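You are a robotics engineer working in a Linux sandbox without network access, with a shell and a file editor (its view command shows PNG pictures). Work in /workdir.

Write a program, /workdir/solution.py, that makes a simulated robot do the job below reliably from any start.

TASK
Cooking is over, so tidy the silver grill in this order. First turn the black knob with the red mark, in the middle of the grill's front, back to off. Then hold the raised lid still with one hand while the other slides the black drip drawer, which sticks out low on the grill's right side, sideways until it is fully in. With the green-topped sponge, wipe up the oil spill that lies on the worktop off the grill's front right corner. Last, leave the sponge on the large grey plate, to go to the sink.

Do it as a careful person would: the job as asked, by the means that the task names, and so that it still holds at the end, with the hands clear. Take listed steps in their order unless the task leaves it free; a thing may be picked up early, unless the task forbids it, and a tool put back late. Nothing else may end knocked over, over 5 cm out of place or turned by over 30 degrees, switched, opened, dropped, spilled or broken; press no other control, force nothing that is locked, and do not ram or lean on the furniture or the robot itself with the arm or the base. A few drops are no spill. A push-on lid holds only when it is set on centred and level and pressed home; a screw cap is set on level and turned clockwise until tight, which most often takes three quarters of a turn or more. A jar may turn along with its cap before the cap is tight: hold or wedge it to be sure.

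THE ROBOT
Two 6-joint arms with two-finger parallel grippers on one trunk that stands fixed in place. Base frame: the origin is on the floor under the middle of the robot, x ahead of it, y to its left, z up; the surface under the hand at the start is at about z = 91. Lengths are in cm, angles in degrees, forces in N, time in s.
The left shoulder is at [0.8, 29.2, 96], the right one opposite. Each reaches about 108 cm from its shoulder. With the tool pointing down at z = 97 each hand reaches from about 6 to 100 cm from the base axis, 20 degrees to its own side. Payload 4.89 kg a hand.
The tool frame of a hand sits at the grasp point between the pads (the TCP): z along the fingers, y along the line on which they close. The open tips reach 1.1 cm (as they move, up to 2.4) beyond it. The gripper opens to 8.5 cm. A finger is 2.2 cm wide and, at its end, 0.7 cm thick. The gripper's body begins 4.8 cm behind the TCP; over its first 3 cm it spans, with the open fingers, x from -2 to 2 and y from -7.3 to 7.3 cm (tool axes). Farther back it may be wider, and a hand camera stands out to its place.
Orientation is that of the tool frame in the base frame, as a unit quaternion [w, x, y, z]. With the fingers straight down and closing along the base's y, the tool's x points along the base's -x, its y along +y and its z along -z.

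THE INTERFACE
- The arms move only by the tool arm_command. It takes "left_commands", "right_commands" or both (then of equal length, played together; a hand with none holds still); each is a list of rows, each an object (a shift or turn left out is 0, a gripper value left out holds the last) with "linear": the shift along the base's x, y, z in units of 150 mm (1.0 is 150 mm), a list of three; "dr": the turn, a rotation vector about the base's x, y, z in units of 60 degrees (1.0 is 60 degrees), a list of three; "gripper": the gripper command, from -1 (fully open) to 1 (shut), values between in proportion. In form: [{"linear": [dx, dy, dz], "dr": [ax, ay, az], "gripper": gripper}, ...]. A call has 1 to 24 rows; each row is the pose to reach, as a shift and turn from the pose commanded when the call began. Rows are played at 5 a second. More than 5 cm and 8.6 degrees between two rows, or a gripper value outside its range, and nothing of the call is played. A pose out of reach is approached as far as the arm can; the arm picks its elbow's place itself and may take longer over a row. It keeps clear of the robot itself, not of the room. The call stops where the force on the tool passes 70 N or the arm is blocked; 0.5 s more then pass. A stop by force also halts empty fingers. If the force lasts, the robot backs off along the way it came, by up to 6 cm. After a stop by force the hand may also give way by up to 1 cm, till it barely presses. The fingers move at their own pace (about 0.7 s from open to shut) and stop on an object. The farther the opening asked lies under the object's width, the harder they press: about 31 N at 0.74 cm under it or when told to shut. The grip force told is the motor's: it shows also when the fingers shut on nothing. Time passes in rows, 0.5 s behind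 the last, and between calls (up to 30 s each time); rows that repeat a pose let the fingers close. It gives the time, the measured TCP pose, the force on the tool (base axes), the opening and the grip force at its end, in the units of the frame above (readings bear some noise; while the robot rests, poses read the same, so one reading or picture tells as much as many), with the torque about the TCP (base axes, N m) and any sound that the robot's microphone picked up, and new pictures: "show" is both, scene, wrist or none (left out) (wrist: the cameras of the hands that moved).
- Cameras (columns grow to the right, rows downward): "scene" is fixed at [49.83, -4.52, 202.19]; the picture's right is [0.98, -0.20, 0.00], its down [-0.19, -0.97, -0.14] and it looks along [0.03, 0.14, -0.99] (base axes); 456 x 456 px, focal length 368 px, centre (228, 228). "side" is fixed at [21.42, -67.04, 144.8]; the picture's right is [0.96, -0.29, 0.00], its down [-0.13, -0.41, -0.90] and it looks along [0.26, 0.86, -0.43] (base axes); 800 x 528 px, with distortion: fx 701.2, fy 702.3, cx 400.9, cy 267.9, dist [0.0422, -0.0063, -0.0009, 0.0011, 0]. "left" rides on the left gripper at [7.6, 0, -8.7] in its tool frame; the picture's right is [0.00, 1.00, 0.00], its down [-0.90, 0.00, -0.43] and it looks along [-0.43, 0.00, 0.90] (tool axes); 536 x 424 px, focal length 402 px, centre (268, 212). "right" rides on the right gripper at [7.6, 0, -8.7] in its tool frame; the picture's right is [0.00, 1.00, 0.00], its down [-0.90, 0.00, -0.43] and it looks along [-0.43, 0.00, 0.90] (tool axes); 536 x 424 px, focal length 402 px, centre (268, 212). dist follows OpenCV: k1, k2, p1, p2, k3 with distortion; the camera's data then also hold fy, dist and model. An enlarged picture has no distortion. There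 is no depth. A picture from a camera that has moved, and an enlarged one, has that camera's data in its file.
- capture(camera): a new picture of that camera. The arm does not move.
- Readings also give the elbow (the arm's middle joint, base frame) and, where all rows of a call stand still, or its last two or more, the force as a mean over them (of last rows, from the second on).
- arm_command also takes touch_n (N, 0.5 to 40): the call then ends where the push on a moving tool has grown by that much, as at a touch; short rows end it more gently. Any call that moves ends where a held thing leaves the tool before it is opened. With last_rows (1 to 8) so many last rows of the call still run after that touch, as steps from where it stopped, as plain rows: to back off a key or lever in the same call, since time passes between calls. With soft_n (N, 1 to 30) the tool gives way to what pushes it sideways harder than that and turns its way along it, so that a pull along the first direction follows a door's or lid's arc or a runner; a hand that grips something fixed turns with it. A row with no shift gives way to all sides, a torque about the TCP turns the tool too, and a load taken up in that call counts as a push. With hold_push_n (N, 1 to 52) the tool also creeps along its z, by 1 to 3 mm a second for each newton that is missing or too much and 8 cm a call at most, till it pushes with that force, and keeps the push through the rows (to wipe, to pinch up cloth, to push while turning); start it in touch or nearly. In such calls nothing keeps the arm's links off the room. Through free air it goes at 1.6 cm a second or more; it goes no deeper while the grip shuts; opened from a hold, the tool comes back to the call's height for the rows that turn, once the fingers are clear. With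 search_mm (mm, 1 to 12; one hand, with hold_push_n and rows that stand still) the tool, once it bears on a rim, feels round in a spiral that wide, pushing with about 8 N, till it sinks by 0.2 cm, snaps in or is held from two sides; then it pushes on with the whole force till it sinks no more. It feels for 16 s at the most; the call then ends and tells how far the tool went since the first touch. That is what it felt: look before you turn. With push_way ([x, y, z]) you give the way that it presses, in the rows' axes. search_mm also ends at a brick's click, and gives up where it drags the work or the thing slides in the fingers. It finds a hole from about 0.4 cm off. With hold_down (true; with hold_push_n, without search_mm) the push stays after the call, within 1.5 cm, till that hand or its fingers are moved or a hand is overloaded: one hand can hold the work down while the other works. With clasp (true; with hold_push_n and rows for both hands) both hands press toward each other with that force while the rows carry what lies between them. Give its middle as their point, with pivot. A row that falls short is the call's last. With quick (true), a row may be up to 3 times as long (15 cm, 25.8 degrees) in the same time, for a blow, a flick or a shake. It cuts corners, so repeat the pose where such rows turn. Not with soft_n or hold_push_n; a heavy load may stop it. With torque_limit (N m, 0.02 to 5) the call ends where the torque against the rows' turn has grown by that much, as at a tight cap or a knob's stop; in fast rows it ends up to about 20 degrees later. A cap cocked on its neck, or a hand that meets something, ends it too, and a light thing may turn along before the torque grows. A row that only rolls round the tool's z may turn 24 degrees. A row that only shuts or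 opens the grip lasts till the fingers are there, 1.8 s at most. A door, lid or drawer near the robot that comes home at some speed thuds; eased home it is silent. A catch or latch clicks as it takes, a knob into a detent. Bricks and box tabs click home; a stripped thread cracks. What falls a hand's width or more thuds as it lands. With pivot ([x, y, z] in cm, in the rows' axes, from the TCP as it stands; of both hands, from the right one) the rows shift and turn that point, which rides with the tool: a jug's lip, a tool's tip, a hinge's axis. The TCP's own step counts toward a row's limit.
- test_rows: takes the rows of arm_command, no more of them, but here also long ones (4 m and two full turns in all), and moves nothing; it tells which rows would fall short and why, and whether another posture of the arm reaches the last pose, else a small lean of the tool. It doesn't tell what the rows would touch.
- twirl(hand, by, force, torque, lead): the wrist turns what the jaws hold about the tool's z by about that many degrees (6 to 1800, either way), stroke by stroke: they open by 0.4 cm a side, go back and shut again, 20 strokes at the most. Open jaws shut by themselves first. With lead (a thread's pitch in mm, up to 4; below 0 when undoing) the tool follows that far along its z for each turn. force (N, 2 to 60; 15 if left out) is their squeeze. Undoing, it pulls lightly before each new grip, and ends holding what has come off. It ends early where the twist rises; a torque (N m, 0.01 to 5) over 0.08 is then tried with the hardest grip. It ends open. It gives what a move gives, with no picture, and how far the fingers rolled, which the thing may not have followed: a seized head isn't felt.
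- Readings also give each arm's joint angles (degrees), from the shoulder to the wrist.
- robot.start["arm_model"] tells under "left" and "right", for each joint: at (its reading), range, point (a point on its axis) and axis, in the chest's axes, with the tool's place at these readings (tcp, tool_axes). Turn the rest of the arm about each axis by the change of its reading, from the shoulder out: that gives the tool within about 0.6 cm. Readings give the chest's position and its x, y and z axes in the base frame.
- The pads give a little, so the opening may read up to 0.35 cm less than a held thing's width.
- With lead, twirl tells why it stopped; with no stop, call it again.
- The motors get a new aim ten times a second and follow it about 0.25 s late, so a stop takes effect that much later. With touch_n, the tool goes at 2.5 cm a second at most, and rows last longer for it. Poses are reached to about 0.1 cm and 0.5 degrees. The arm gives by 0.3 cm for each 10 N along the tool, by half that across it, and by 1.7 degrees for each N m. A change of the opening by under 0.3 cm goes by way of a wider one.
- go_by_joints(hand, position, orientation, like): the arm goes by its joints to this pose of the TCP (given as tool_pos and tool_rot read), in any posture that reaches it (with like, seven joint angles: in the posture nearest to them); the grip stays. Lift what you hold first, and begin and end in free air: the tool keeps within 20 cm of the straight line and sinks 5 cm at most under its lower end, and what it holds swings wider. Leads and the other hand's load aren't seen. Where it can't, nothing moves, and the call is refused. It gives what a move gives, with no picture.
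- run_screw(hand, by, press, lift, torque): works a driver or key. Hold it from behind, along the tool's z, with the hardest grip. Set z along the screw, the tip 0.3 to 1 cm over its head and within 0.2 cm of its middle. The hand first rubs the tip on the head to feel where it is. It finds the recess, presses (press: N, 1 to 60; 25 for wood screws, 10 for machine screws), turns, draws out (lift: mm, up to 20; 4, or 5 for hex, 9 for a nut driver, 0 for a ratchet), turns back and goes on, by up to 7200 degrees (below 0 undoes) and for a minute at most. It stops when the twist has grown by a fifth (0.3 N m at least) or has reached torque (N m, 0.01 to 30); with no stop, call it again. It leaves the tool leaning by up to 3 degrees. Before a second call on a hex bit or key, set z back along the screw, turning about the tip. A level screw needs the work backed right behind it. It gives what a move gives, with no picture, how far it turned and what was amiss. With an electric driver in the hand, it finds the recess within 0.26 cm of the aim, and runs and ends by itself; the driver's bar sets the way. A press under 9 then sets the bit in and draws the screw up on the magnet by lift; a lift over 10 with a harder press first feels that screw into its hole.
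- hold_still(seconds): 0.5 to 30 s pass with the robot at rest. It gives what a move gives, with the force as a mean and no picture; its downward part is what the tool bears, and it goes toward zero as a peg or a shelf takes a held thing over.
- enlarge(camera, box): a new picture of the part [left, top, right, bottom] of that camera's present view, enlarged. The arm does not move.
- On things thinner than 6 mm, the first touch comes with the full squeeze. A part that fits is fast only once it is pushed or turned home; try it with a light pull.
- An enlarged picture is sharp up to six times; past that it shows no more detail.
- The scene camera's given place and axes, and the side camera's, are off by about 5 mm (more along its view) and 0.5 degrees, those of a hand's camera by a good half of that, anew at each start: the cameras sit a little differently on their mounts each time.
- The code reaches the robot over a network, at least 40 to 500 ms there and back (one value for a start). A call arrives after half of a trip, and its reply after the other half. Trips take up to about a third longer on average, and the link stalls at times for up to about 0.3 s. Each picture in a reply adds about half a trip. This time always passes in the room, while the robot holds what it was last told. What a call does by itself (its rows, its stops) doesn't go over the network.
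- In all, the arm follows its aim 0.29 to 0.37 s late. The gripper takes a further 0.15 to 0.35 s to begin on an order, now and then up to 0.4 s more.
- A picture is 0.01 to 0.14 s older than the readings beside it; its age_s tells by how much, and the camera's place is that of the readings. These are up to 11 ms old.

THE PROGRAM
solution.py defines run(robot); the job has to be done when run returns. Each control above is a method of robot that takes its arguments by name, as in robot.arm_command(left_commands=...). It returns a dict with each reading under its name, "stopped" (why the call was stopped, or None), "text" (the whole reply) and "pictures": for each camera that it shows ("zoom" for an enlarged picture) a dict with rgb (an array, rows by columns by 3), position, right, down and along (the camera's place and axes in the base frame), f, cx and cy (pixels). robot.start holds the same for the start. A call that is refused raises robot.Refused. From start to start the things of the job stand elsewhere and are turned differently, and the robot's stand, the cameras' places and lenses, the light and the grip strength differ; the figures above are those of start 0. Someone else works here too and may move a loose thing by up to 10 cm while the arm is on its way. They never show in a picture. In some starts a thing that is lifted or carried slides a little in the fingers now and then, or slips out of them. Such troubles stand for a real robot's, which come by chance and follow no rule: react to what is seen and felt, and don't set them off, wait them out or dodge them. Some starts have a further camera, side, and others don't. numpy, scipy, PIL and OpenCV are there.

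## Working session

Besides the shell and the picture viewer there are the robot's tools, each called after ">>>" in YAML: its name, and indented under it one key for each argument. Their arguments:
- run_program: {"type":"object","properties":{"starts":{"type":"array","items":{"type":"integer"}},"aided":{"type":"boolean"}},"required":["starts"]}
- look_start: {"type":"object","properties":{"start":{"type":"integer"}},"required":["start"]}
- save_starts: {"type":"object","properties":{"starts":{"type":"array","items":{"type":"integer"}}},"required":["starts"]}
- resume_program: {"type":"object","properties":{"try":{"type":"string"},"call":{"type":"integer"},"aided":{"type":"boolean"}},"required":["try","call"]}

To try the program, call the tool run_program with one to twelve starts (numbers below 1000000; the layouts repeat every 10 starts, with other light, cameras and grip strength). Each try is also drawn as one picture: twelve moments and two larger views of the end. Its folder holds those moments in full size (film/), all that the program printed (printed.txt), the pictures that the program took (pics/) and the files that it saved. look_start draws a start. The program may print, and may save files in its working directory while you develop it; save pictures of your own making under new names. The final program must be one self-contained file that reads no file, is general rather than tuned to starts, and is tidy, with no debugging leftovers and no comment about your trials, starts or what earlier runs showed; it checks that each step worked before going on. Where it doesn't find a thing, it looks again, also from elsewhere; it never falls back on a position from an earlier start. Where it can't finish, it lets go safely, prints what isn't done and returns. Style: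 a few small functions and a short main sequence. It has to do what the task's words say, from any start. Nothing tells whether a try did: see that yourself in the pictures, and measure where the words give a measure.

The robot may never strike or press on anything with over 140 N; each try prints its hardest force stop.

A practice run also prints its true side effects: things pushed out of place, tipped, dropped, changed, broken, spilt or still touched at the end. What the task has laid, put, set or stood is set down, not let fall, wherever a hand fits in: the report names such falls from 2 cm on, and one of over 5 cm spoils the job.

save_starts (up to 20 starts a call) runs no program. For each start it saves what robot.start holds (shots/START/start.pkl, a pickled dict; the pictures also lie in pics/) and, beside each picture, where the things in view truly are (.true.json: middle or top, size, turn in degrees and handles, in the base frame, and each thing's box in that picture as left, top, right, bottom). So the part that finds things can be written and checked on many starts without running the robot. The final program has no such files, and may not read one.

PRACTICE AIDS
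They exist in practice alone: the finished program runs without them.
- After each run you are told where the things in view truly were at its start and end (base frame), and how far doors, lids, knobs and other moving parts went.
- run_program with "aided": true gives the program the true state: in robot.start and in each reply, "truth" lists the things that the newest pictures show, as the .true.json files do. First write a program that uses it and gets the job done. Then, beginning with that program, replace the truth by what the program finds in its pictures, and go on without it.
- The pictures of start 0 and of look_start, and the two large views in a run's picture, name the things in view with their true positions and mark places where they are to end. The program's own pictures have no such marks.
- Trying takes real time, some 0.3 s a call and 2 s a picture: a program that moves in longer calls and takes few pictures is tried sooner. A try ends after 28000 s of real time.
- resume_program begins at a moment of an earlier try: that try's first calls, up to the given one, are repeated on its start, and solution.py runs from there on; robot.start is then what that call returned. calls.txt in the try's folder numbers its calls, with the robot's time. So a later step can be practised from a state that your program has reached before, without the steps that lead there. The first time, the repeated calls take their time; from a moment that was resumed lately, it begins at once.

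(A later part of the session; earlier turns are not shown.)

View /workdir/pics/m_scene.png

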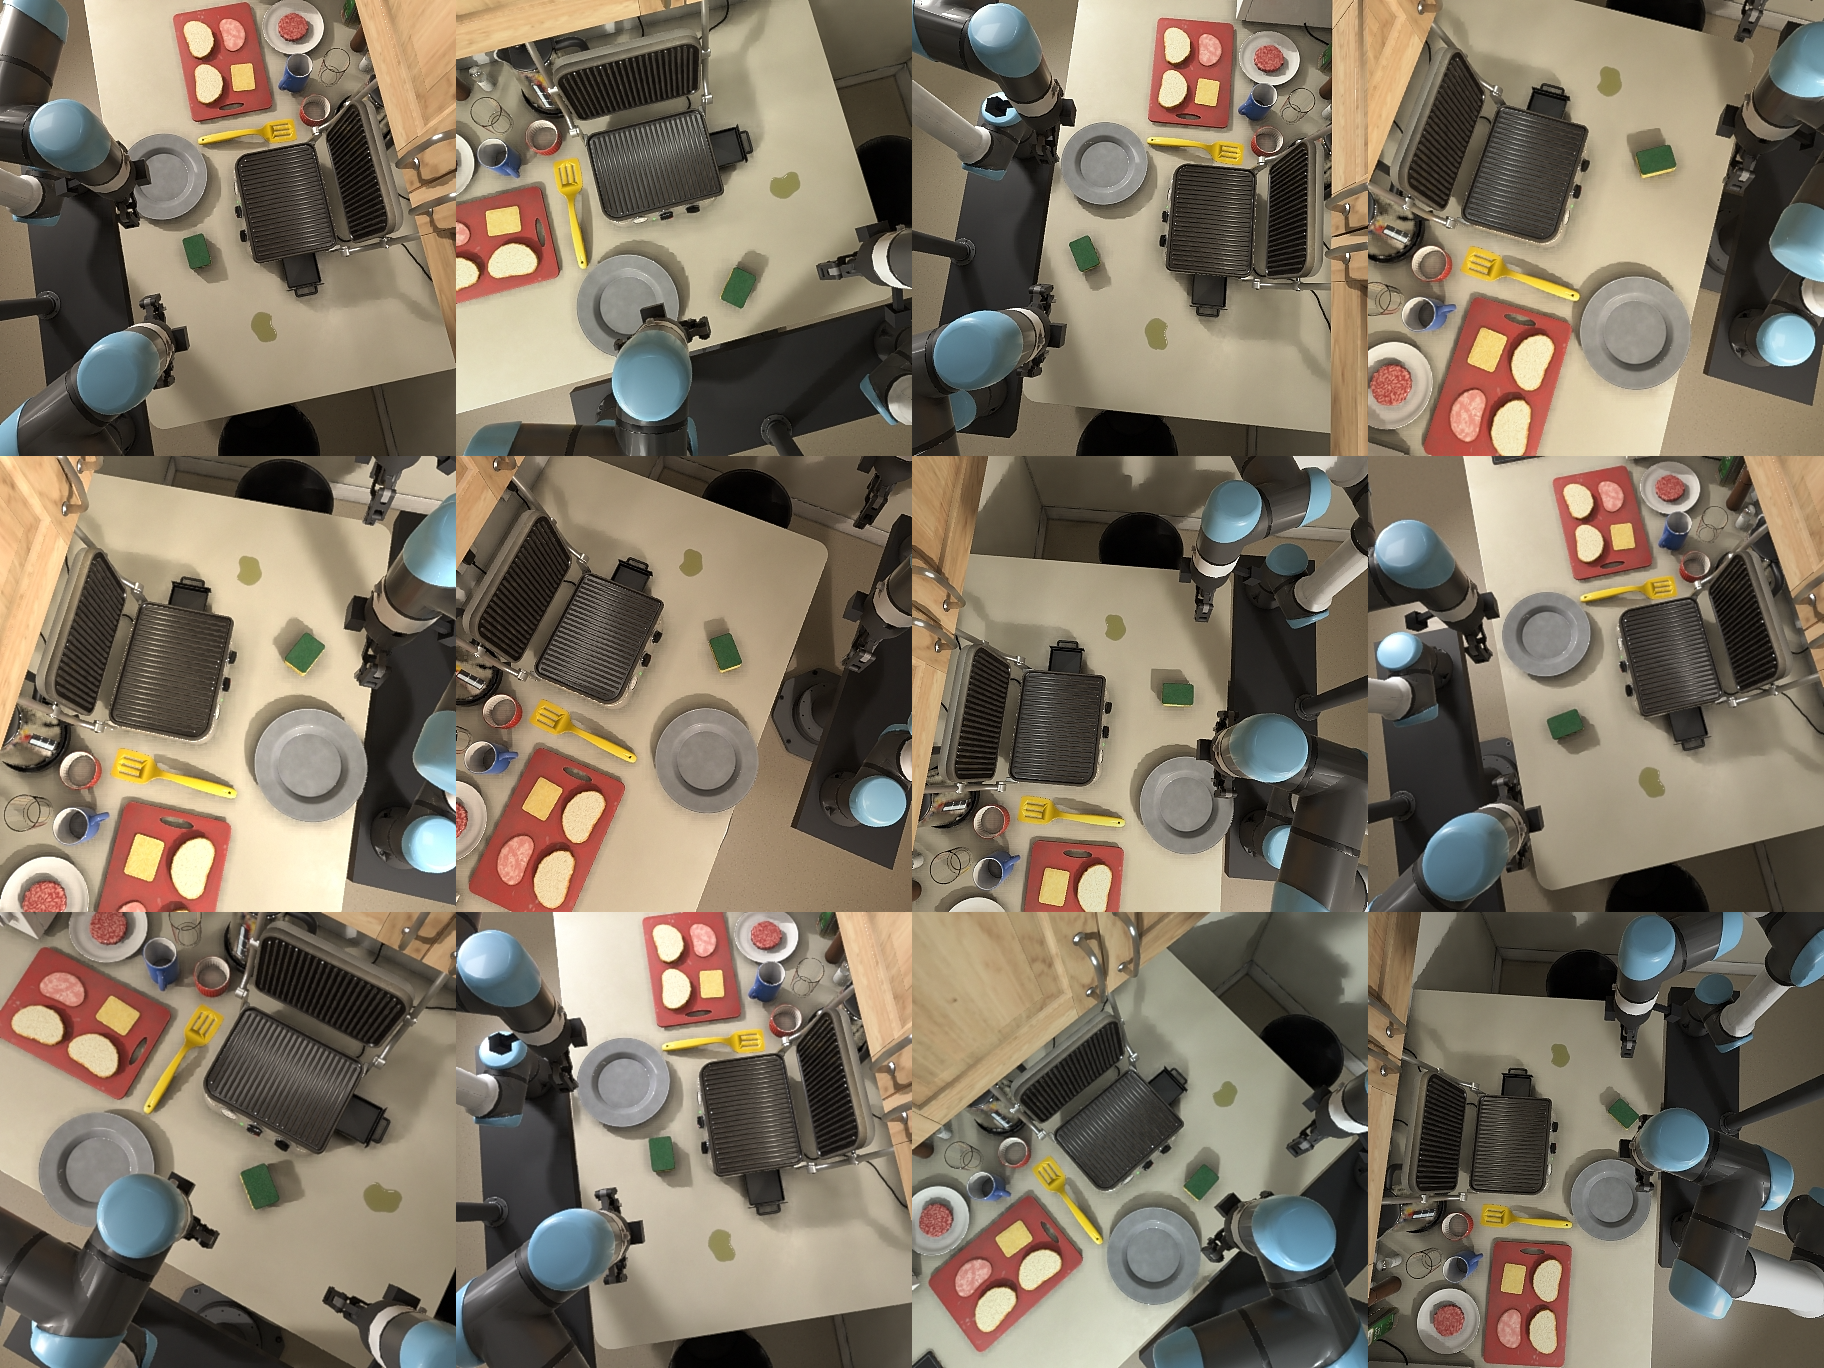

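```bash
cd /workdir; python3 -c "
import cv2,numpy as np
ims=[cv2.imread(f'/workdir/shots/{s}/pics/000_side.png') for s in [1,3,5,8]]
print([i.shape for i in ims])
cv2.imwrite(f'/workdir/pics/m_side4.png',np.vstack([np.hstack(ims[i*2:i*2+2]) for i in range(2)]))
"
```

```text
[(528, 800, 3), (528, 800, 3), (528, 800, 3), (528, 800, 3)]
```

View /workdir/pics/m_side4.png

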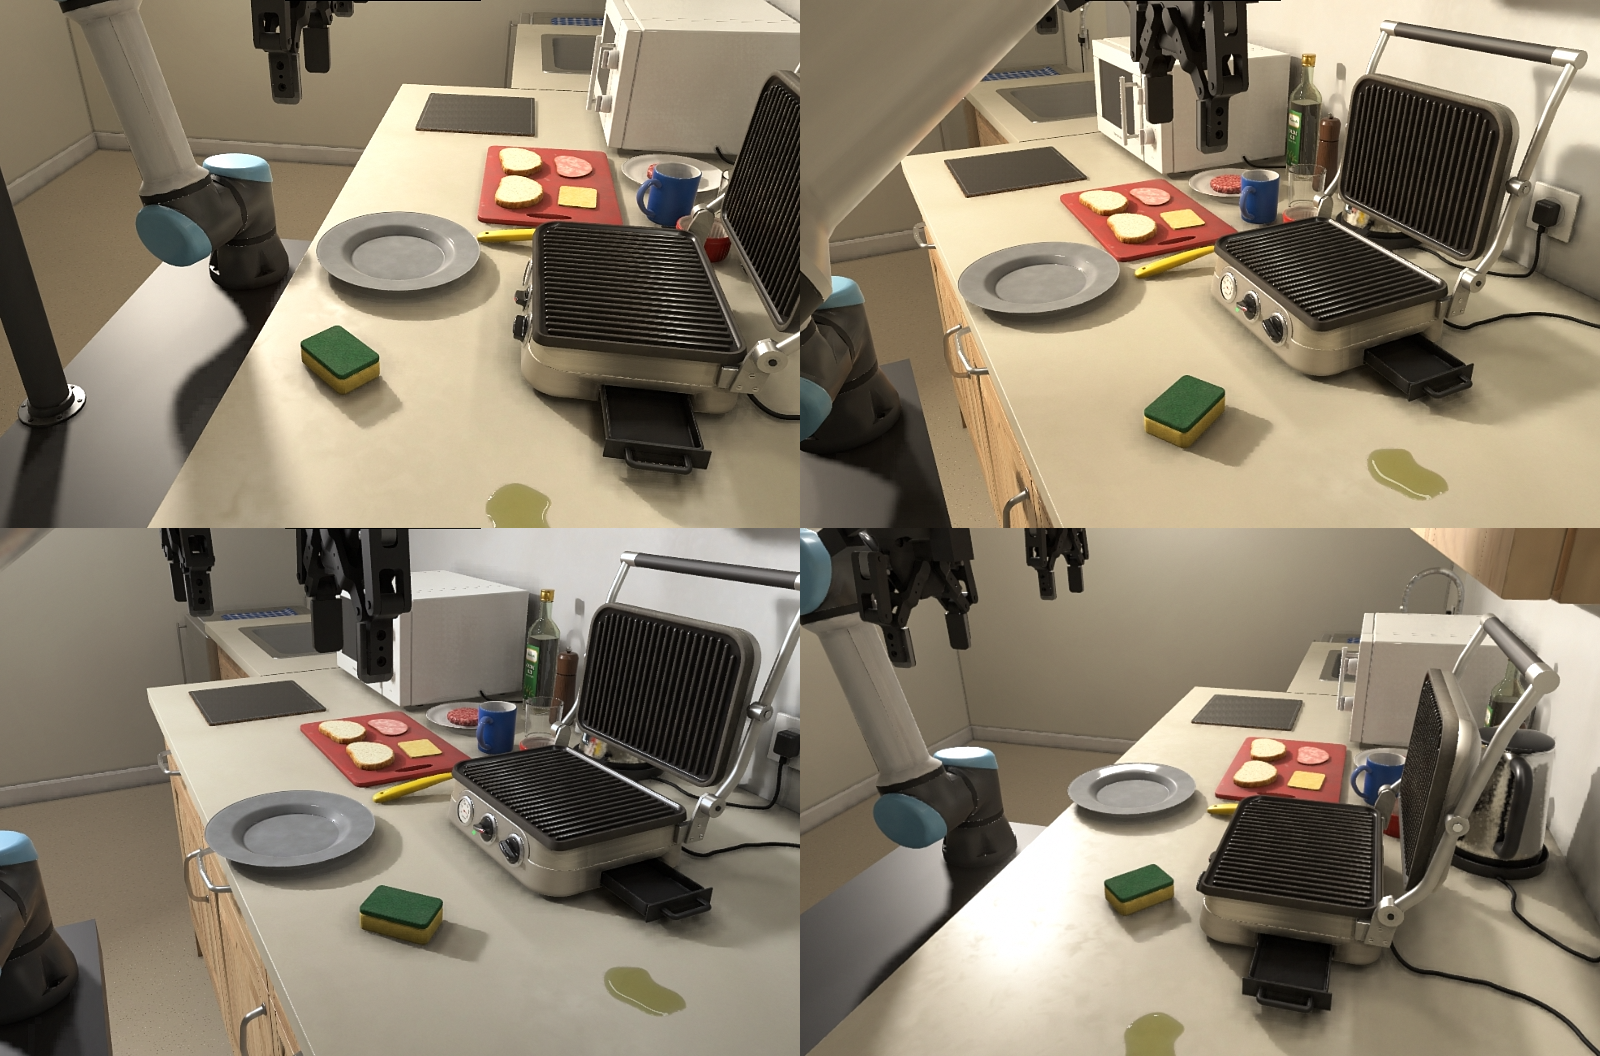

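```bash
cd /workdir; mkdir -p dev; cat > dev/base.py <<'EOF'
import numpy as np
import cv2
import pickle
from scipy.spatial.transform import Rotation as Rot

def unit(v):
    v = np.asarray(v, float)
    return v / np.linalg.norm(v)

def frame(z, y):
    z = unit(z); y = unit(np.asarray(y, float) - z * np.dot(y, z))
    return np.column_stack([np.cross(y, z), y, z])

class Bot:
    def __init__(s, robot):
        s.r = robot; s.last = robot.start
        s.cmd = {h: s.pose(h) for h in ('left', 'right')}
    def pose(s, h):
        w, x, y, z = s.last[h + '_tool_rot']
        return np.array(s.last[h + '_tool_pos']), Rot.from_quat([x, y, z, w]).as_matrix()
    def rows(s, h, poses, grip=None):
        p0, R0 = s.cmd[h]; out = []
        for p, R in poses:
            row = {'linear': ((p - p0) / 15).tolist(), 'dr': (Rot.from_matrix(R @ R0.T).as_rotvec(degrees=True) / 60).tolist()}
            if grip is not None: row['gripper'] = grip
            out.append(row)
        return out
    def line(s, h, p, R=None, step=4.0, ang=7.5):
        p0, R0 = s.cmd[h]; p = np.array(p, float)
        if R is None: R = R0
        rv = Rot.from_matrix(R @ R0.T).as_rotvec()
        n = int(max(1, np.ceil(np.linalg.norm(p - p0) / step), np.ceil(np.degrees(np.linalg.norm(rv)) / ang)))
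        return [(p0 + (p - p0) * k / n, Rot.from_rotvec(rv * k / n).as_matrix() @ R0) for k in range(1, n + 1)]
    def play(s, h, poses, grip=None, **kw):
        for i in range(0, len(poses), 20):
            part = poses[i:i + 20]
            s.last = s.r.arm_command(**{h + '_commands': s.rows(h, part, grip)}, **kw)
            if s.last['stopped']:
                print('STOP', s.last['stopped']); s.cmd[h] = s.pose(h); break
            s.cmd[h] = part[-1]
        return s.last
    def move(s, h, p, R=None, grip=None, step=4.0, ang=7.5, **kw):
        return s.play(h, s.line(h, p, R, step, ang), grip, **kw)
    def grip(s, h, g, n=2, **kw):
        return s.play(h, [s.cmd[h]] * n, g, **kw)
    def say(s, h, tag=''):
        L = s.last
        print(tag, 't', L['time_s'], 'pos', L[h + '_tool_pos'], 'cmd', s.cmd[h][0].round(2), 'F', L[h + '_ft_force'], 'T', L[h + '_wrist_torque'], 'w', L[h + '_grip_width'], L[h + '_finger_force'], 'q', L[h + '_joint angles'], L['stopped'], L.get('sound'))
EOF
cat dev/base.py > solution.py; cat >> solution.py <<'EOF'

def run(robot):
    b = Bot(robot)
    print([m for m in dir(robot) if not m.startswith('_')])
    T = {t['name']: t for t in robot.start['truth']} if isinstance(robot.start['truth'], list) else robot.start['truth']
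    print(T.keys())
    K = np.array(T['function dial']['pivot'])
    for el, d in [(60, 20), (35, 12), (25, 7)]:
        z = np.array([np.cos(np.radians(el)), 0, -np.sin(np.radians(el))])
        R = frame(z, [0, 1, 0])
        rows = b.rows('left', [(K - z * d, R)])
        print(robot.test_rows(left_commands=rows)['text'])
    R = frame([1, 0, -1], [0, -1, 0])
    r = robot.go_by_joints(hand='left', position=(K + [-20, 0, 25]).tolist(), orientation=np.roll(Rot.from_matrix(R).as_quat(), 1).tolist())
    print(r['text']); b.last = r; b.cmd['left'] = b.pose('left')
    r = robot.capture(camera='left'); print(r['text'], r.keys())
    for el, d in [(35, 12), (22, 7)]:
        z = np.array([np.cos(np.radians(el)), 0, -np.sin(np.radians(el))])
        R = frame(z, [0, -1, 0])
        r = b.move('left', K - z * d + [0, 0, 1], R, show='both')
        print(r['text'])
        robot.capture(camera='side')
    robot.enlarge(camera='left', box=[168, 130, 368, 330])
EOF
```

```text
(no output)
```

>>> run_program:
  starts: [1]
  aided: true

```text
start 1: the program ran to its end; ended at 8 s after 10 calls; force stops 0; side effects: sponge was laid on the spill, not wiped over it; picture: runs/002_start1/film.png
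truly, at the start (base frame, cm): function dial middle [57.2, 15.1, 95.7], turned to 80.5 degrees (shut 0.0, open 80.0); grill lid middle [90.1, 15.0, 120.4], turned to 90.0 degrees (shut 0.0, open 90.0); drip drawer middle [72.0, -5.2, 92.9], slid to 9.0 (shut 0.0, open 9.5); sponge middle [34.2, 1.5, 92.6]; dinner plate middle [37.0, 31.0, 92.2], turned -90.0 degrees
truly, at the end (base frame, cm): function dial middle [57.2, 15.1, 95.7], turned to 80.5 degrees (shut 0.0, open 80.0); grill lid middle [90.1, 15.0, 120.4], turned to 90.0 degrees (shut 0.0, open 90.0); drip drawer middle [72.0, -5.2, 92.9], slid to 9.0 (shut 0.0, open 9.5); sponge middle [34.2, 1.5, 92.6]; dinner plate middle [37.0, 31.0, 92.2], turned -90.0 degrees; heat dial middle [57.2, 8.0, 95.6], turned to 216.0 degrees (shut 0.0, open 216.0); panini grill middle [71.0, 15.0, 97.4], turned -90.0 degrees; high heat spatula middle [65.0, 39.5, 92.6], turned 177.0 degrees; upper grill plate middle [87.8, 15.0, 114.0], turned to 3.7 degrees (shut 0.0, open 21.0); bread slice middle [56.2, 58.1, 92.8]
truly, parts that move: function dial turns from 0 (shut) to 80 (open) degrees: 80.5 at the start, 80.5 to 80.5 on the way, 80.5 at the end; grill lid turns from 0 (shut) to 90 (open) degrees: 90 at the start, 90 to 90 on the way, 90 at the end; drip drawer slides from 0 (shut) to 95 (open) mm: 90 at the start, 90 to 90 on the way, 90 at the end; heat dial turns from 0 (shut) to 216 (open) degrees: 216 at the start, 216 to 216 on the way, 216 at the end; upper grill plate turns from 0 (shut) to 21 (open) degrees: 3.7 at the start, 3.7 to 3.7 on the way, 3.7 at the end
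['Refused', 'start']
dict_keys(['function dial', 'grill lid', 'drip drawer', 'sponge', 'dinner plate'])
every row is in reach
every row is in reach
every row is in reach
time_s: 4.6
left_tool_pos: [38.11, 15.11, 120.58]
left_tool_rot: [-0.002, 0.924, -0.001, 0.382]
left_ft_force: [-0.4, 0.2, -0.4]
left_wrist_torque: [-0.01, -0.02, 0.02]
left_grip_width: 8.54
left_finger_force: 0.1
left_joint angles: [35.2, -26.7, 0.0, 120.4, 132.9, 114.1, -153.7]
left_elbow: [-10.36, 52.5, 133.87]
right_tool_pos: [36.47, -13.27, 133.63]
right_tool_rot: [0.0, 0.0, 1.0, 0.0]
right_ft_force: [-0.5, -0.3, 0.0]
right_wrist_torque: [-0.01, 0.03, -0.03]
right_grip_width: 8.53
right_finger_force: 0.0
right_joint angles: [24.6, -5.8, 0.0, 65.9, 60.1, 90.0, 24.7]
right_elbow: [1.62, -43.16, 138.36]
chest position: [0.0, -0.0, 96.0]
chest axes: [[1.0, 0.0, 0.0], [0.0, 1.0, 0.0], [0.0, 0.0, 1.0]]
taken dict_keys(['stopped', 'text', 'taken', 'truth', 'pictures'])
time_s: 6.5
left_tool_pos: [47.95, 15.14, 103.63]
left_tool_rot: [0.004, 0.887, 0.002, 0.462]
left_ft_force: [0.3, 0.3, 0.3]
left_wrist_torque: [0.01, 0.01, 0.03]
left_grip_width: 8.54
left_finger_force: 0.2
left_joint angles: [27.7, -1.0, 0.0, 138.3, 189.1, 112.1, -162.9]
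left_elbow: [4.73, 41.39, 138.64]
right_tool_pos: [36.46, -13.28, 133.63]
right_tool_rot: [0.0, 0.0, 1.0, 0.0]
right_ft_force: [-0.4, 0.1, 0.0]
right_wrist_torque: [0.03, 0.01, -0.01]
right_grip_width: 8.53
right_finger_force: 0.0
right_joint angles: [24.7, -5.8, 0.0, 65.9, 60.1, 90.0, 24.7]
right_elbow: [1.62, -43.16, 138.36]
left joints allow a turn about the tool's z of: [10.0, -330.0]
chest position: [0.0, -0.0, 96.0]
chest axes: [[1.0, -0.0001, 0.0], [0.0001, 1.0, 0.0], [0.0, 0.0, 1.0]]
time_s: 7.9
left_tool_pos: [51.4, 15.07, 99.22]
left_tool_rot: [0.003, 0.829, 0.0, 0.559]
left_ft_force: [-1.2, -0.4, -0.3]
left_wrist_torque: [0.0, 0.04, 0.01]
left_grip_width: 8.54
left_finger_force: 0.1
left_joint angles: [27.1, 20.3, 0.0, 139.1, 225.0, 114.7, -169.0]
left_elbow: [18.77, 34.47, 135.99]
right_tool_pos: [36.46, -13.28, 133.63]
right_tool_rot: [0.0, 0.0, 1.0, 0.0]
right_ft_force: [-0.4, 0.2, 0.1]
right_wrist_torque: [0.01, 0.02, 0.0]
right_grip_width: 8.53
right_finger_force: 0.0
right_joint angles: [24.7, -5.8, 0.0, 65.9, 60.1, 90.0, 24.7]
right_elbow: [1.62, -43.16, 138.36]
left joints allow a turn about the tool's z of: [0.0, -340.0]
chest position: [0.01, -0.01, 96.0]
chest axes: [[1.0, 0.0, -0.0001], [0.0, 1.0, 0.0001], [0.0001, -0.0001, 1.0]]
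```

```bash
cd /workdir; ls runs runs/002_start1 runs/002_start1/*/; cat runs/002_start1/calls.txt | cut -c1-200
cat > dev/mont.py <<'EOF'
import sys,cv2,numpy as np
# usage: mont.py out cols height files...
out,cols,H=sys.argv[1],int(sys.argv[2]),int(sys.argv[3])
ims=[]
for f in sys.argv[4:]:
    im=cv2.imread(f); im=cv2.resize(im,(int(im.shape[1]*H/im.shape[0]),H),interpolation=cv2.INTER_AREA)
    cv2.putText(im,'/'.join(f.split('/')[-3::2])[:-4],(3,14),0,0.45,(0,255,255),1); ims.append(im)
W=max(i.shape[1] for i in ims)
ims=[np.pad(i,((0,0),(0,W-i.shape[1]),(0,0))) for i in ims]
while len(ims)%cols: ims.append(np.zeros_like(ims[0]))
cv2.imwrite(out,np.vstack([np.hstack(ims[i:i+cols]) for i in range(0,len(ims),cols)]))
EOF
python3 dev/mont.py pics/a.png 2 528 $(ls runs/002_start1/pics/*.png | grep -v 000_ | grep -v scene)
```

```text
runs:
002_start1

runs/002_start1:
calls.txt
film
film.png
pics
printed.txt
solution.py

runs/002_start1/film/:
00_0s.png
01_0s.png
02_7s.png
03_7s.png
04_7s.png
05_7s.png
06_8s.png
07_8s.png
08_8s.png
09_8s.png
10_8s.png
11_8s.png

runs/002_start1/pics/:
000_left.json
000_left.png
000_right.json
000_right.png
000_scene.json
000_scene.png
000_side.json
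000_side.png
005_left.json
005_left.png
006_left.json
006_left.png
006_scene.json
006_scene.png
007_side.json
007_side.png
008_left.json
008_left.png
008_scene.json
008_scene.png
009_side.json
009_side.png
010_zoom.json
010_zoom.png
1 0.1 s test_rows
2 0.2 s test_rows
3 0.3 s test_rows
4 4.6 s go_by_joints
5 4.7 s capture
6 6.5 s arm_command
7 6.7 s capture
8 7.9 s arm_command
9 8.2 s capture
10 8.3 s enlarge
```

View /workdir/pics/a.png

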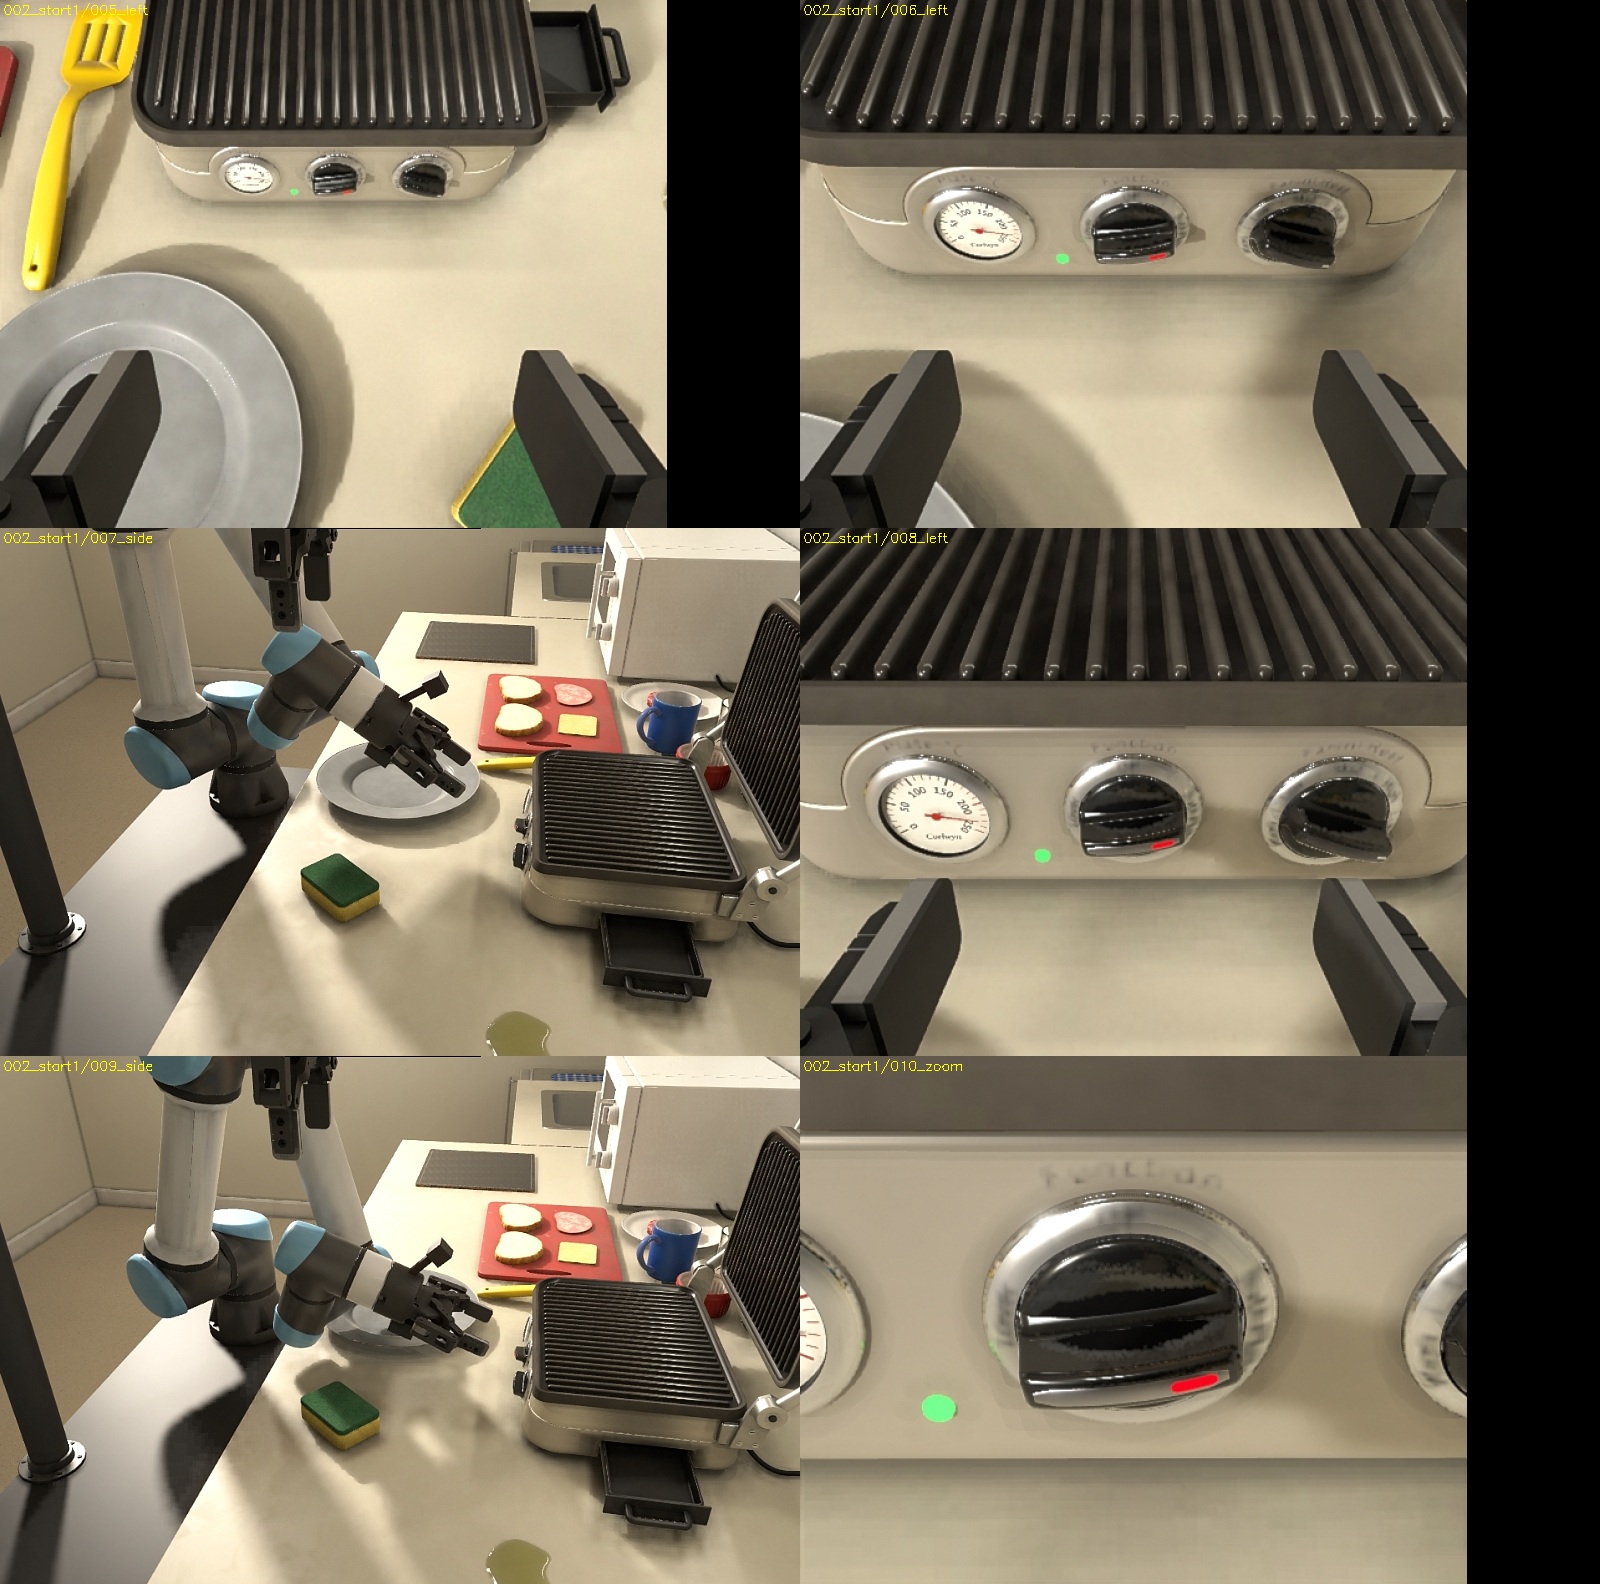

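```bash
cd /workdir; cat > dev/kin.py <<'EOF'
import numpy as np, pickle
from scipy.spatial.transform import Rotation as Rot
from scipy.optimize import least_squares
M=pickle.load(open('/workdir/shots/0/start.pkl','rb'))['arm_model']
def unit(v): v=np.asarray(v,float); return v/np.linalg.norm(v)
def frame(z,y):
    z=unit(z); y=unit(np.asarray(y,float)-z*np.dot(y,z)); return np.column_stack([np.cross(y,z),y,z])
def fk(h,q):
    m=M[h]; R=np.eye(3); t=np.zeros(3); pts=[]; ax=[]
    for i in range(7):
        p=np.array(m['point'][i]); a=np.array(m['axis'][i])
        pts.append(R@p+t+[0,0,96]); ax.append(R@a)
        if i==2: continue
        Q=Rot.from_rotvec(a*np.radians(q[i]-m['at'][i])).as_matrix()
        t=t+R@(p-Q@p); R=R@Q
    return R@np.array(m['tcp'])+t+[0,0,96], R@np.array(m['tool_axes']).T, np.array(pts), np.array(ax)
def ik(h,p,R,q0):
    def f(x):
        q=np.insert(x,2,0); P,Q,_,_=fk(h,q)
        return np.r_[P-p,30*Rot.from_matrix(Q@R.T).as_rotvec()]
    r=least_squares(f,np.delete(np.array(q0,float),2))
    return np.insert(r.x,2,0),np.linalg.norm(r.fun)
if __name__=='__main__':
    np.set_printoptions(precision=1,suppress=True,linewidth=200)
    print(fk('left',[27.1,20.3,0,139.1,225,114.7,-169])[0])
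    a=np.array([np.cos(np.radians(10)),0,-np.sin(np.radians(10))]); up=np.array([np.sin(np.radians(10)),0,np.cos(np.radians(10))])
    for off in [(0,0),(5,10),(10,10),(15,15)]:
        K=np.array([57.1+off[0],15.1+off[1],95.8])
        for h in ['right','left']:
          for beta in [10,20]:
            for ang in [80,0]:
                R0=frame(a,[0,-1,0])
                R=R0@Rot.from_euler('ZYX',[ang,-beta,-10],degrees=True).as_matrix()
                q,e=ik(h,K-R[:,2]*2.4,R,[45,30,0,90,20,-120,0])
                print(off,h,beta,ang,'z',(R[:,2]*100).round(),q,round(e,2),fk(h,q)[2][4:6].ravel())
EOF
python3 dev/kin.py
cat dev/base.py > solution.py; cat >> solution.py <<'EOF'

def run(robot):
    b = Bot(robot)
    T = {t['name']: t for t in robot.start['truth']}
    K = np.array(T['function dial']['pivot'])
    def pitched(a):
        return frame([np.sin(np.radians(a)), 0, -np.cos(np.radians(a))], [0, 1, 0])
    b.move('right', [60, -14, 118], pitched(0), show='wrist')
    b.move('right', [66, -22, 103], frame([0.1, 0.7, -0.7], [-1, 0.2, 0]), show='wrist'); b.say('right')
    b.move('right', [70, -25, 125], frame([0.4, 0.8, -0.45], [-1, 0.5, 0]), show='wrist'); b.say('right')
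    b.move('right', [45, -25, 125], pitched(0))
    b.move('left', [50, 15, 120], pitched(60), show='wrist'); b.say('left')
    b.move('left', [55, 15, 140], pitched(55), show='wrist'); b.say('left')
    b.move('left', [68, 15, 131], frame([1, 0, 0], [0, 0, 1]), show='wrist'); b.say('left')
EOF
```

```text
[51.4 15.1 99.2]
(0, 0) right 10 80 z [ 92.  14. -37.] [  50.5   38.7    0.    73.5   -5.7 -128.5   99.7] 0.0 [ 45.4   7.  114.4  35.6  15.  114.4]
(0, 0) right 10 0 z [ 93. -17. -34.] [  55.3   53.6    0.    49.5  -28.1 -149.3   33.4] 0.0 [ 46.7  17.9 112.3  36.2  25.1 112.3]
(0, 0) right 20 80 z [ 87.  30. -39.] [  46.6   33.5    0.    81.    -0.7 -115.3   95.1] 0.0 [ 46.1   1.5 115.1  36.9  10.2 115.1]
(0, 0) right 20 0 z [ 85. -17. -49.] [  53.9   57.1    0.    39.1  -47.4 -142.3   41.4] 0.0 [ 49.4  18.7 114.8  39.2  26.2 114.8]
(0, 0) left 10 80 z [ 92.  14. -37.] [  29.7   14.6    0.   110.6    8.7 -125.1  -65.4] 0.0 [ 42.8  20.2 114.5  36.5   9.2 114.5]
(0, 0) left 10 0 z [ 93. -17. -34.] [ 17.3   5.9   0.  122.   18.1 -96.3   5.9] 0.0 [ 39.5  30.8 114.2  35.7  18.7 114.2]
(0, 0) left 20 80 z [ 87.  30. -39.] [  33.9   21.3    0.   101.6   -2.  -137.4  -56.5] 0.0 [ 45.7  14.4 114.3  38.7   3.9 114.3]
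(0, 0) left 20 0 z [ 85. -17. -49.] [ 16.3   6.9   0.  114.8   2.1 -94.2   8.1] 0.0 [ 42.7  30.5 117.6  39.1  18.3 117.6]
(5, 10) right 10 80 z [ 92.  14. -37.] [  52.6   56.7    0.    40.7  -21.3 -130.3  101. ] 0.0 [ 50.6  17.5 114.3  40.5  25.2 114.3]
(5, 10) right 10 0 z [ 93. -17. -34.] [  55.9   78.8    0.    -0.   -47.2 -148.2   29.1] 2.41 [ 50.4  24.7 111.9  39.8  31.9 111.9]
(5, 10) right 20 80 z [ 87.  30. -39.] [  49.5   49.6    0.    52.8  -13.5 -117.8   96.5] 0.0 [ 51.4  12.1 115.1  41.8  20.4 115.1]
(5, 10) right 20 0 z [ 85. -17. -49.] [  54.3   77.     0.    -0.   -58.  -140.3   34.8] 4.41 [ 51.9  23.1 114.3  41.6  30.5 114.3]
(5, 10) left 10 80 z [ 92.  14. -37.] [  12.2   10.1    0.   116.    13.3 -109.3  -73.5] 0.0 [ 44.1  33.  114.8  41.4  20.6 114.8]
(5, 10) left 10 0 z [ 93. -17. -34.] [ -2.1   4.9   0.  123.2  18.  -78.1  -0.7] 0.0 [ 40.5  42.5 114.2  40.9  29.9 114.2]
(5, 10) left 20 80 z [ 87.  30. -39.] [  18.2   15.4    0.   108.8    6.4 -124.   -67.3] 0.0 [ 47.3  27.7 114.9  43.3  15.6 114.9]
(5, 10) left 20 0 z [ 85. -17. -49.] [ -2.    6.4   0.  115.5   1.7 -78.3  -1. ] 0.0 [ 44.   42.6 117.6  44.4  29.9 117.6]
(10, 10) right 10 80 z [ 92.  14. -37.] [  49.5   61.8    0.    30.7  -25.  -127.5   99.1] 0.0 [ 55.3  16.7 114.4  45.6  24.9 114.4]
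(10, 10) right 10 0 z [ 93. -17. -34.] [  52.6   78.8    0.    -0.   -41.7 -144.8   23.5] 3.59 [ 54.1  22.1 111.9  44.   29.8 111.9]
(10, 10) right 20 80 z [ 87.  30. -39.] [  46.3   54.1    0.    44.5  -16.7 -114.9   94.9] 0.0 [ 56.   11.4 115.1  46.9  20.2 115.1]
(10, 10) right 20 0 z [ 85. -17. -49.] [  51.1   77.1    0.    -0.   -52.7 -137.4   29.4] 5.77 [ 55.5  20.4 114.3  45.6  28.4 114.3]
(10, 10) left 10 80 z [ 92.  14. -37.] [  10.7   15.5    0.   109.    11.9 -107.9  -74.2] 0.0 [ 48.8  33.2 114.8  46.4  20.7 114.8]
(10, 10) left 10 0 z [ 93. -17. -34.] [ -1.8  11.1   0.  115.8  16.8 -78.3  -0.6] 0.0 [ 45.5  42.5 114.2  45.9  29.8 114.2]
(10, 10) left 20 80 z [ 87.  30. -39.] [  16.1   20.3    0.   101.9    5.  -122.1  -68.4] 0.0 [ 51.8  28.  115.   48.3  15.8 115. ]
(10, 10) left 20 0 z [ 85. -17. -49.] [ -1.7  12.6   0.  107.9   0.4 -78.5  -0.9] 0.0 [ 49.1  42.6 117.6  49.4  29.9 117.6]
(15, 15) right 10 80 z [ 92.  14. -37.] [  48.3   77.8    0.    -0.   -35.6 -124.7   96.2] 2.75 [ 58.6  18.1 113.3  49.1  26.5 113.3]
(15, 15) right 10 0 z [ 93. -17. -34.] [  51.    79.8    0.    -0.   -31.2 -140.3   15.5] 8.01 [ 56.   20.9 110.5  46.2  28.9 110.5]
(15, 15) right 20 80 z [ 87.  30. -39.] [  46.    76.6    0.    -0.   -37.9 -114.4   94.5] 0.56 [ 60.7  15.7 114.9  51.5  24.5 114.9]
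(15, 15) right 20 0 z [ 85. -17. -49.] [  49.6   78.     0.    -0.   -42.8 -133.7   22.3] 10.34 [ 57.3  19.3 113.   47.6  27.5 113. ]
(15, 15) left 10 80 z [ 92.  14. -37.] [   3.    18.3    0.   105.    11.4 -100.7  -77.2] 0.0 [ 52.   38.9 114.8  51.3  26.2 114.8]
(15, 15) left 10 0 z [ 93. -17. -34.] [ -8.6  15.8   0.  109.7  14.8 -71.9  -3.1] 0.0 [ 49.1  47.8 114.1  51.   35.3 114.1]
(15, 15) left 20 80 z [ 87.  30. -39.] [   8.4   22.2    0.    98.8    5.7 -115.2  -72.3] 0.0 [ 55.   34.  115.1  53.1  21.5 115.1]
(15, 15) left 20 0 z [ 85. -17. -49.] [ -8.2  17.5   0.  101.5  -1.9 -72.9  -4.3] 0.0 [ 52.7  48.  117.5  54.5  35.5 117.5]
```

>>> run_program:
  starts: [0]
  aided: true

```text
start 0: the program ran to its end; ended at 20 s after 7 calls; force stops 0; side effects: sponge was laid on the spill, not wiped over it; picture: runs/003_start0/film.png
truly, at the start (base frame, cm): function dial middle [57.2, 15.1, 95.7], turned to 80.5 degrees (shut 0.0, open 80.0); grill lid middle [90.1, 15.0, 120.4], turned to 90.0 degrees (shut 0.0, open 90.0); drip drawer middle [72.0, -5.2, 92.9], slid to 9.0 (shut 0.0, open 9.5); sponge middle [43.0, 6.4, 92.6]; dinner plate middle [37.0, 31.0, 92.2], turned -90.0 degrees; heat dial middle [57.2, 8.0, 95.6], turned to 216.0 degrees (shut 0.0, open 216.0)
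truly, at the end (base frame, cm): function dial middle [57.2, 15.1, 95.7], turned to 80.5 degrees (shut 0.0, open 80.0); grill lid middle [90.1, 15.0, 120.4], turned to 90.0 degrees (shut 0.0, open 90.0); drip drawer middle [72.0, -5.2, 92.9], slid to 9.0 (shut 0.0, open 9.5); sponge middle [43.0, 6.4, 92.6]; dinner plate middle [37.0, 31.0, 92.2], turned -90.0 degrees; upper grill plate middle [87.8, 15.0, 114.0], turned to 3.7 degrees (shut 0.0, open 21.0); panini grill middle [71.0, 15.0, 97.4], turned -90.0 degrees; heat dial middle [57.2, 8.0, 95.6], turned to 216.0 degrees (shut 0.0, open 216.0); kettle lid middle [101.6, 36.4, 112.5], turned to -0.0 degrees (shut 0.0, open 82.0)
truly, parts that move: function dial turns from 0 (shut) to 80 (open) degrees: 80.5 at the start, 80.5 to 80.5 on the way, 80.5 at the end; grill lid turns from 0 (shut) to 90 (open) degrees: 90 at the start, 90 to 90 on the way, 90 at the end; drip drawer slides from 0 (shut) to 95 (open) mm: 90 at the start, 90 to 90 on the way, 90 at the end; heat dial turns from 0 (shut) to 216 (open) degrees: 216 at the start, 216 to 216 on the way, 216 at the end; upper grill plate turns from 0 (shut) to 21 (open) degrees: 3.7 at the start, 3.7 to 3.7 on the way, 3.7 at the end; kettle lid turns from 0 (shut) to 82 (open) degrees: -0 at the start, -0 to -0 on the way, -0 at the end
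 t 5.5 pos [66.02, -22.0, 103.04] cmd [ 66. -22. 103.] F [-0.5, 0.0, -1.0] T [-0.02, -0.01, 0.0] w 8.52 0.0 q [-10.6, 14.5, 0.0, 100.8, 112.9, 44.5, -91.3] None None
 t 7.7 pos [69.89, -25.04, 125.05] cmd [ 70. -25. 125.] F [-0.2, 0.0, 0.4] T [-0.02, 0.0, 0.0] w 8.52 0.0 q [-16.8, 5.8, 0.0, 92.3, 117.0, 28.5, -68.8] None None
 t 13.8 pos [49.96, 14.98, 120.08] cmd [ 50.  15. 120.] F [0.2, 0.2, 0.6] T [0.02, 0.02, -0.03] w 8.51 0.1 q [27.3, -12.8, 0.0, 123.1, 167.1, 113.3, 14.5] None None
 t 15.9 pos [55.07, 15.08, 139.98] cmd [ 55.  15. 140.] F [0.3, -0.5, -0.3] T [0.02, 0.03, 0.01] w 8.51 0.1 q [22.9, -9.5, 0.0, 87.8, 131.0, 108.5, 13.4] None None
 t 19.4 pos [67.96, 15.01, 131.08] cmd [ 68.  15. 131.] F [0.3, -0.4, -0.2] T [-0.01, -0.01, 0.01] w 8.51 0.1 q [18.8, 12.2, 0.0, 102.8, 205.2, 108.9, -90.2] None None
```

```bash
cd /workdir; d=$(ls -d runs/* | tail -1); python3 dev/mont.py pics/a.png 3 424 $(ls $d/pics/*.png | grep -v 000_ | grep -v scene)
```

```text
(no output)
```

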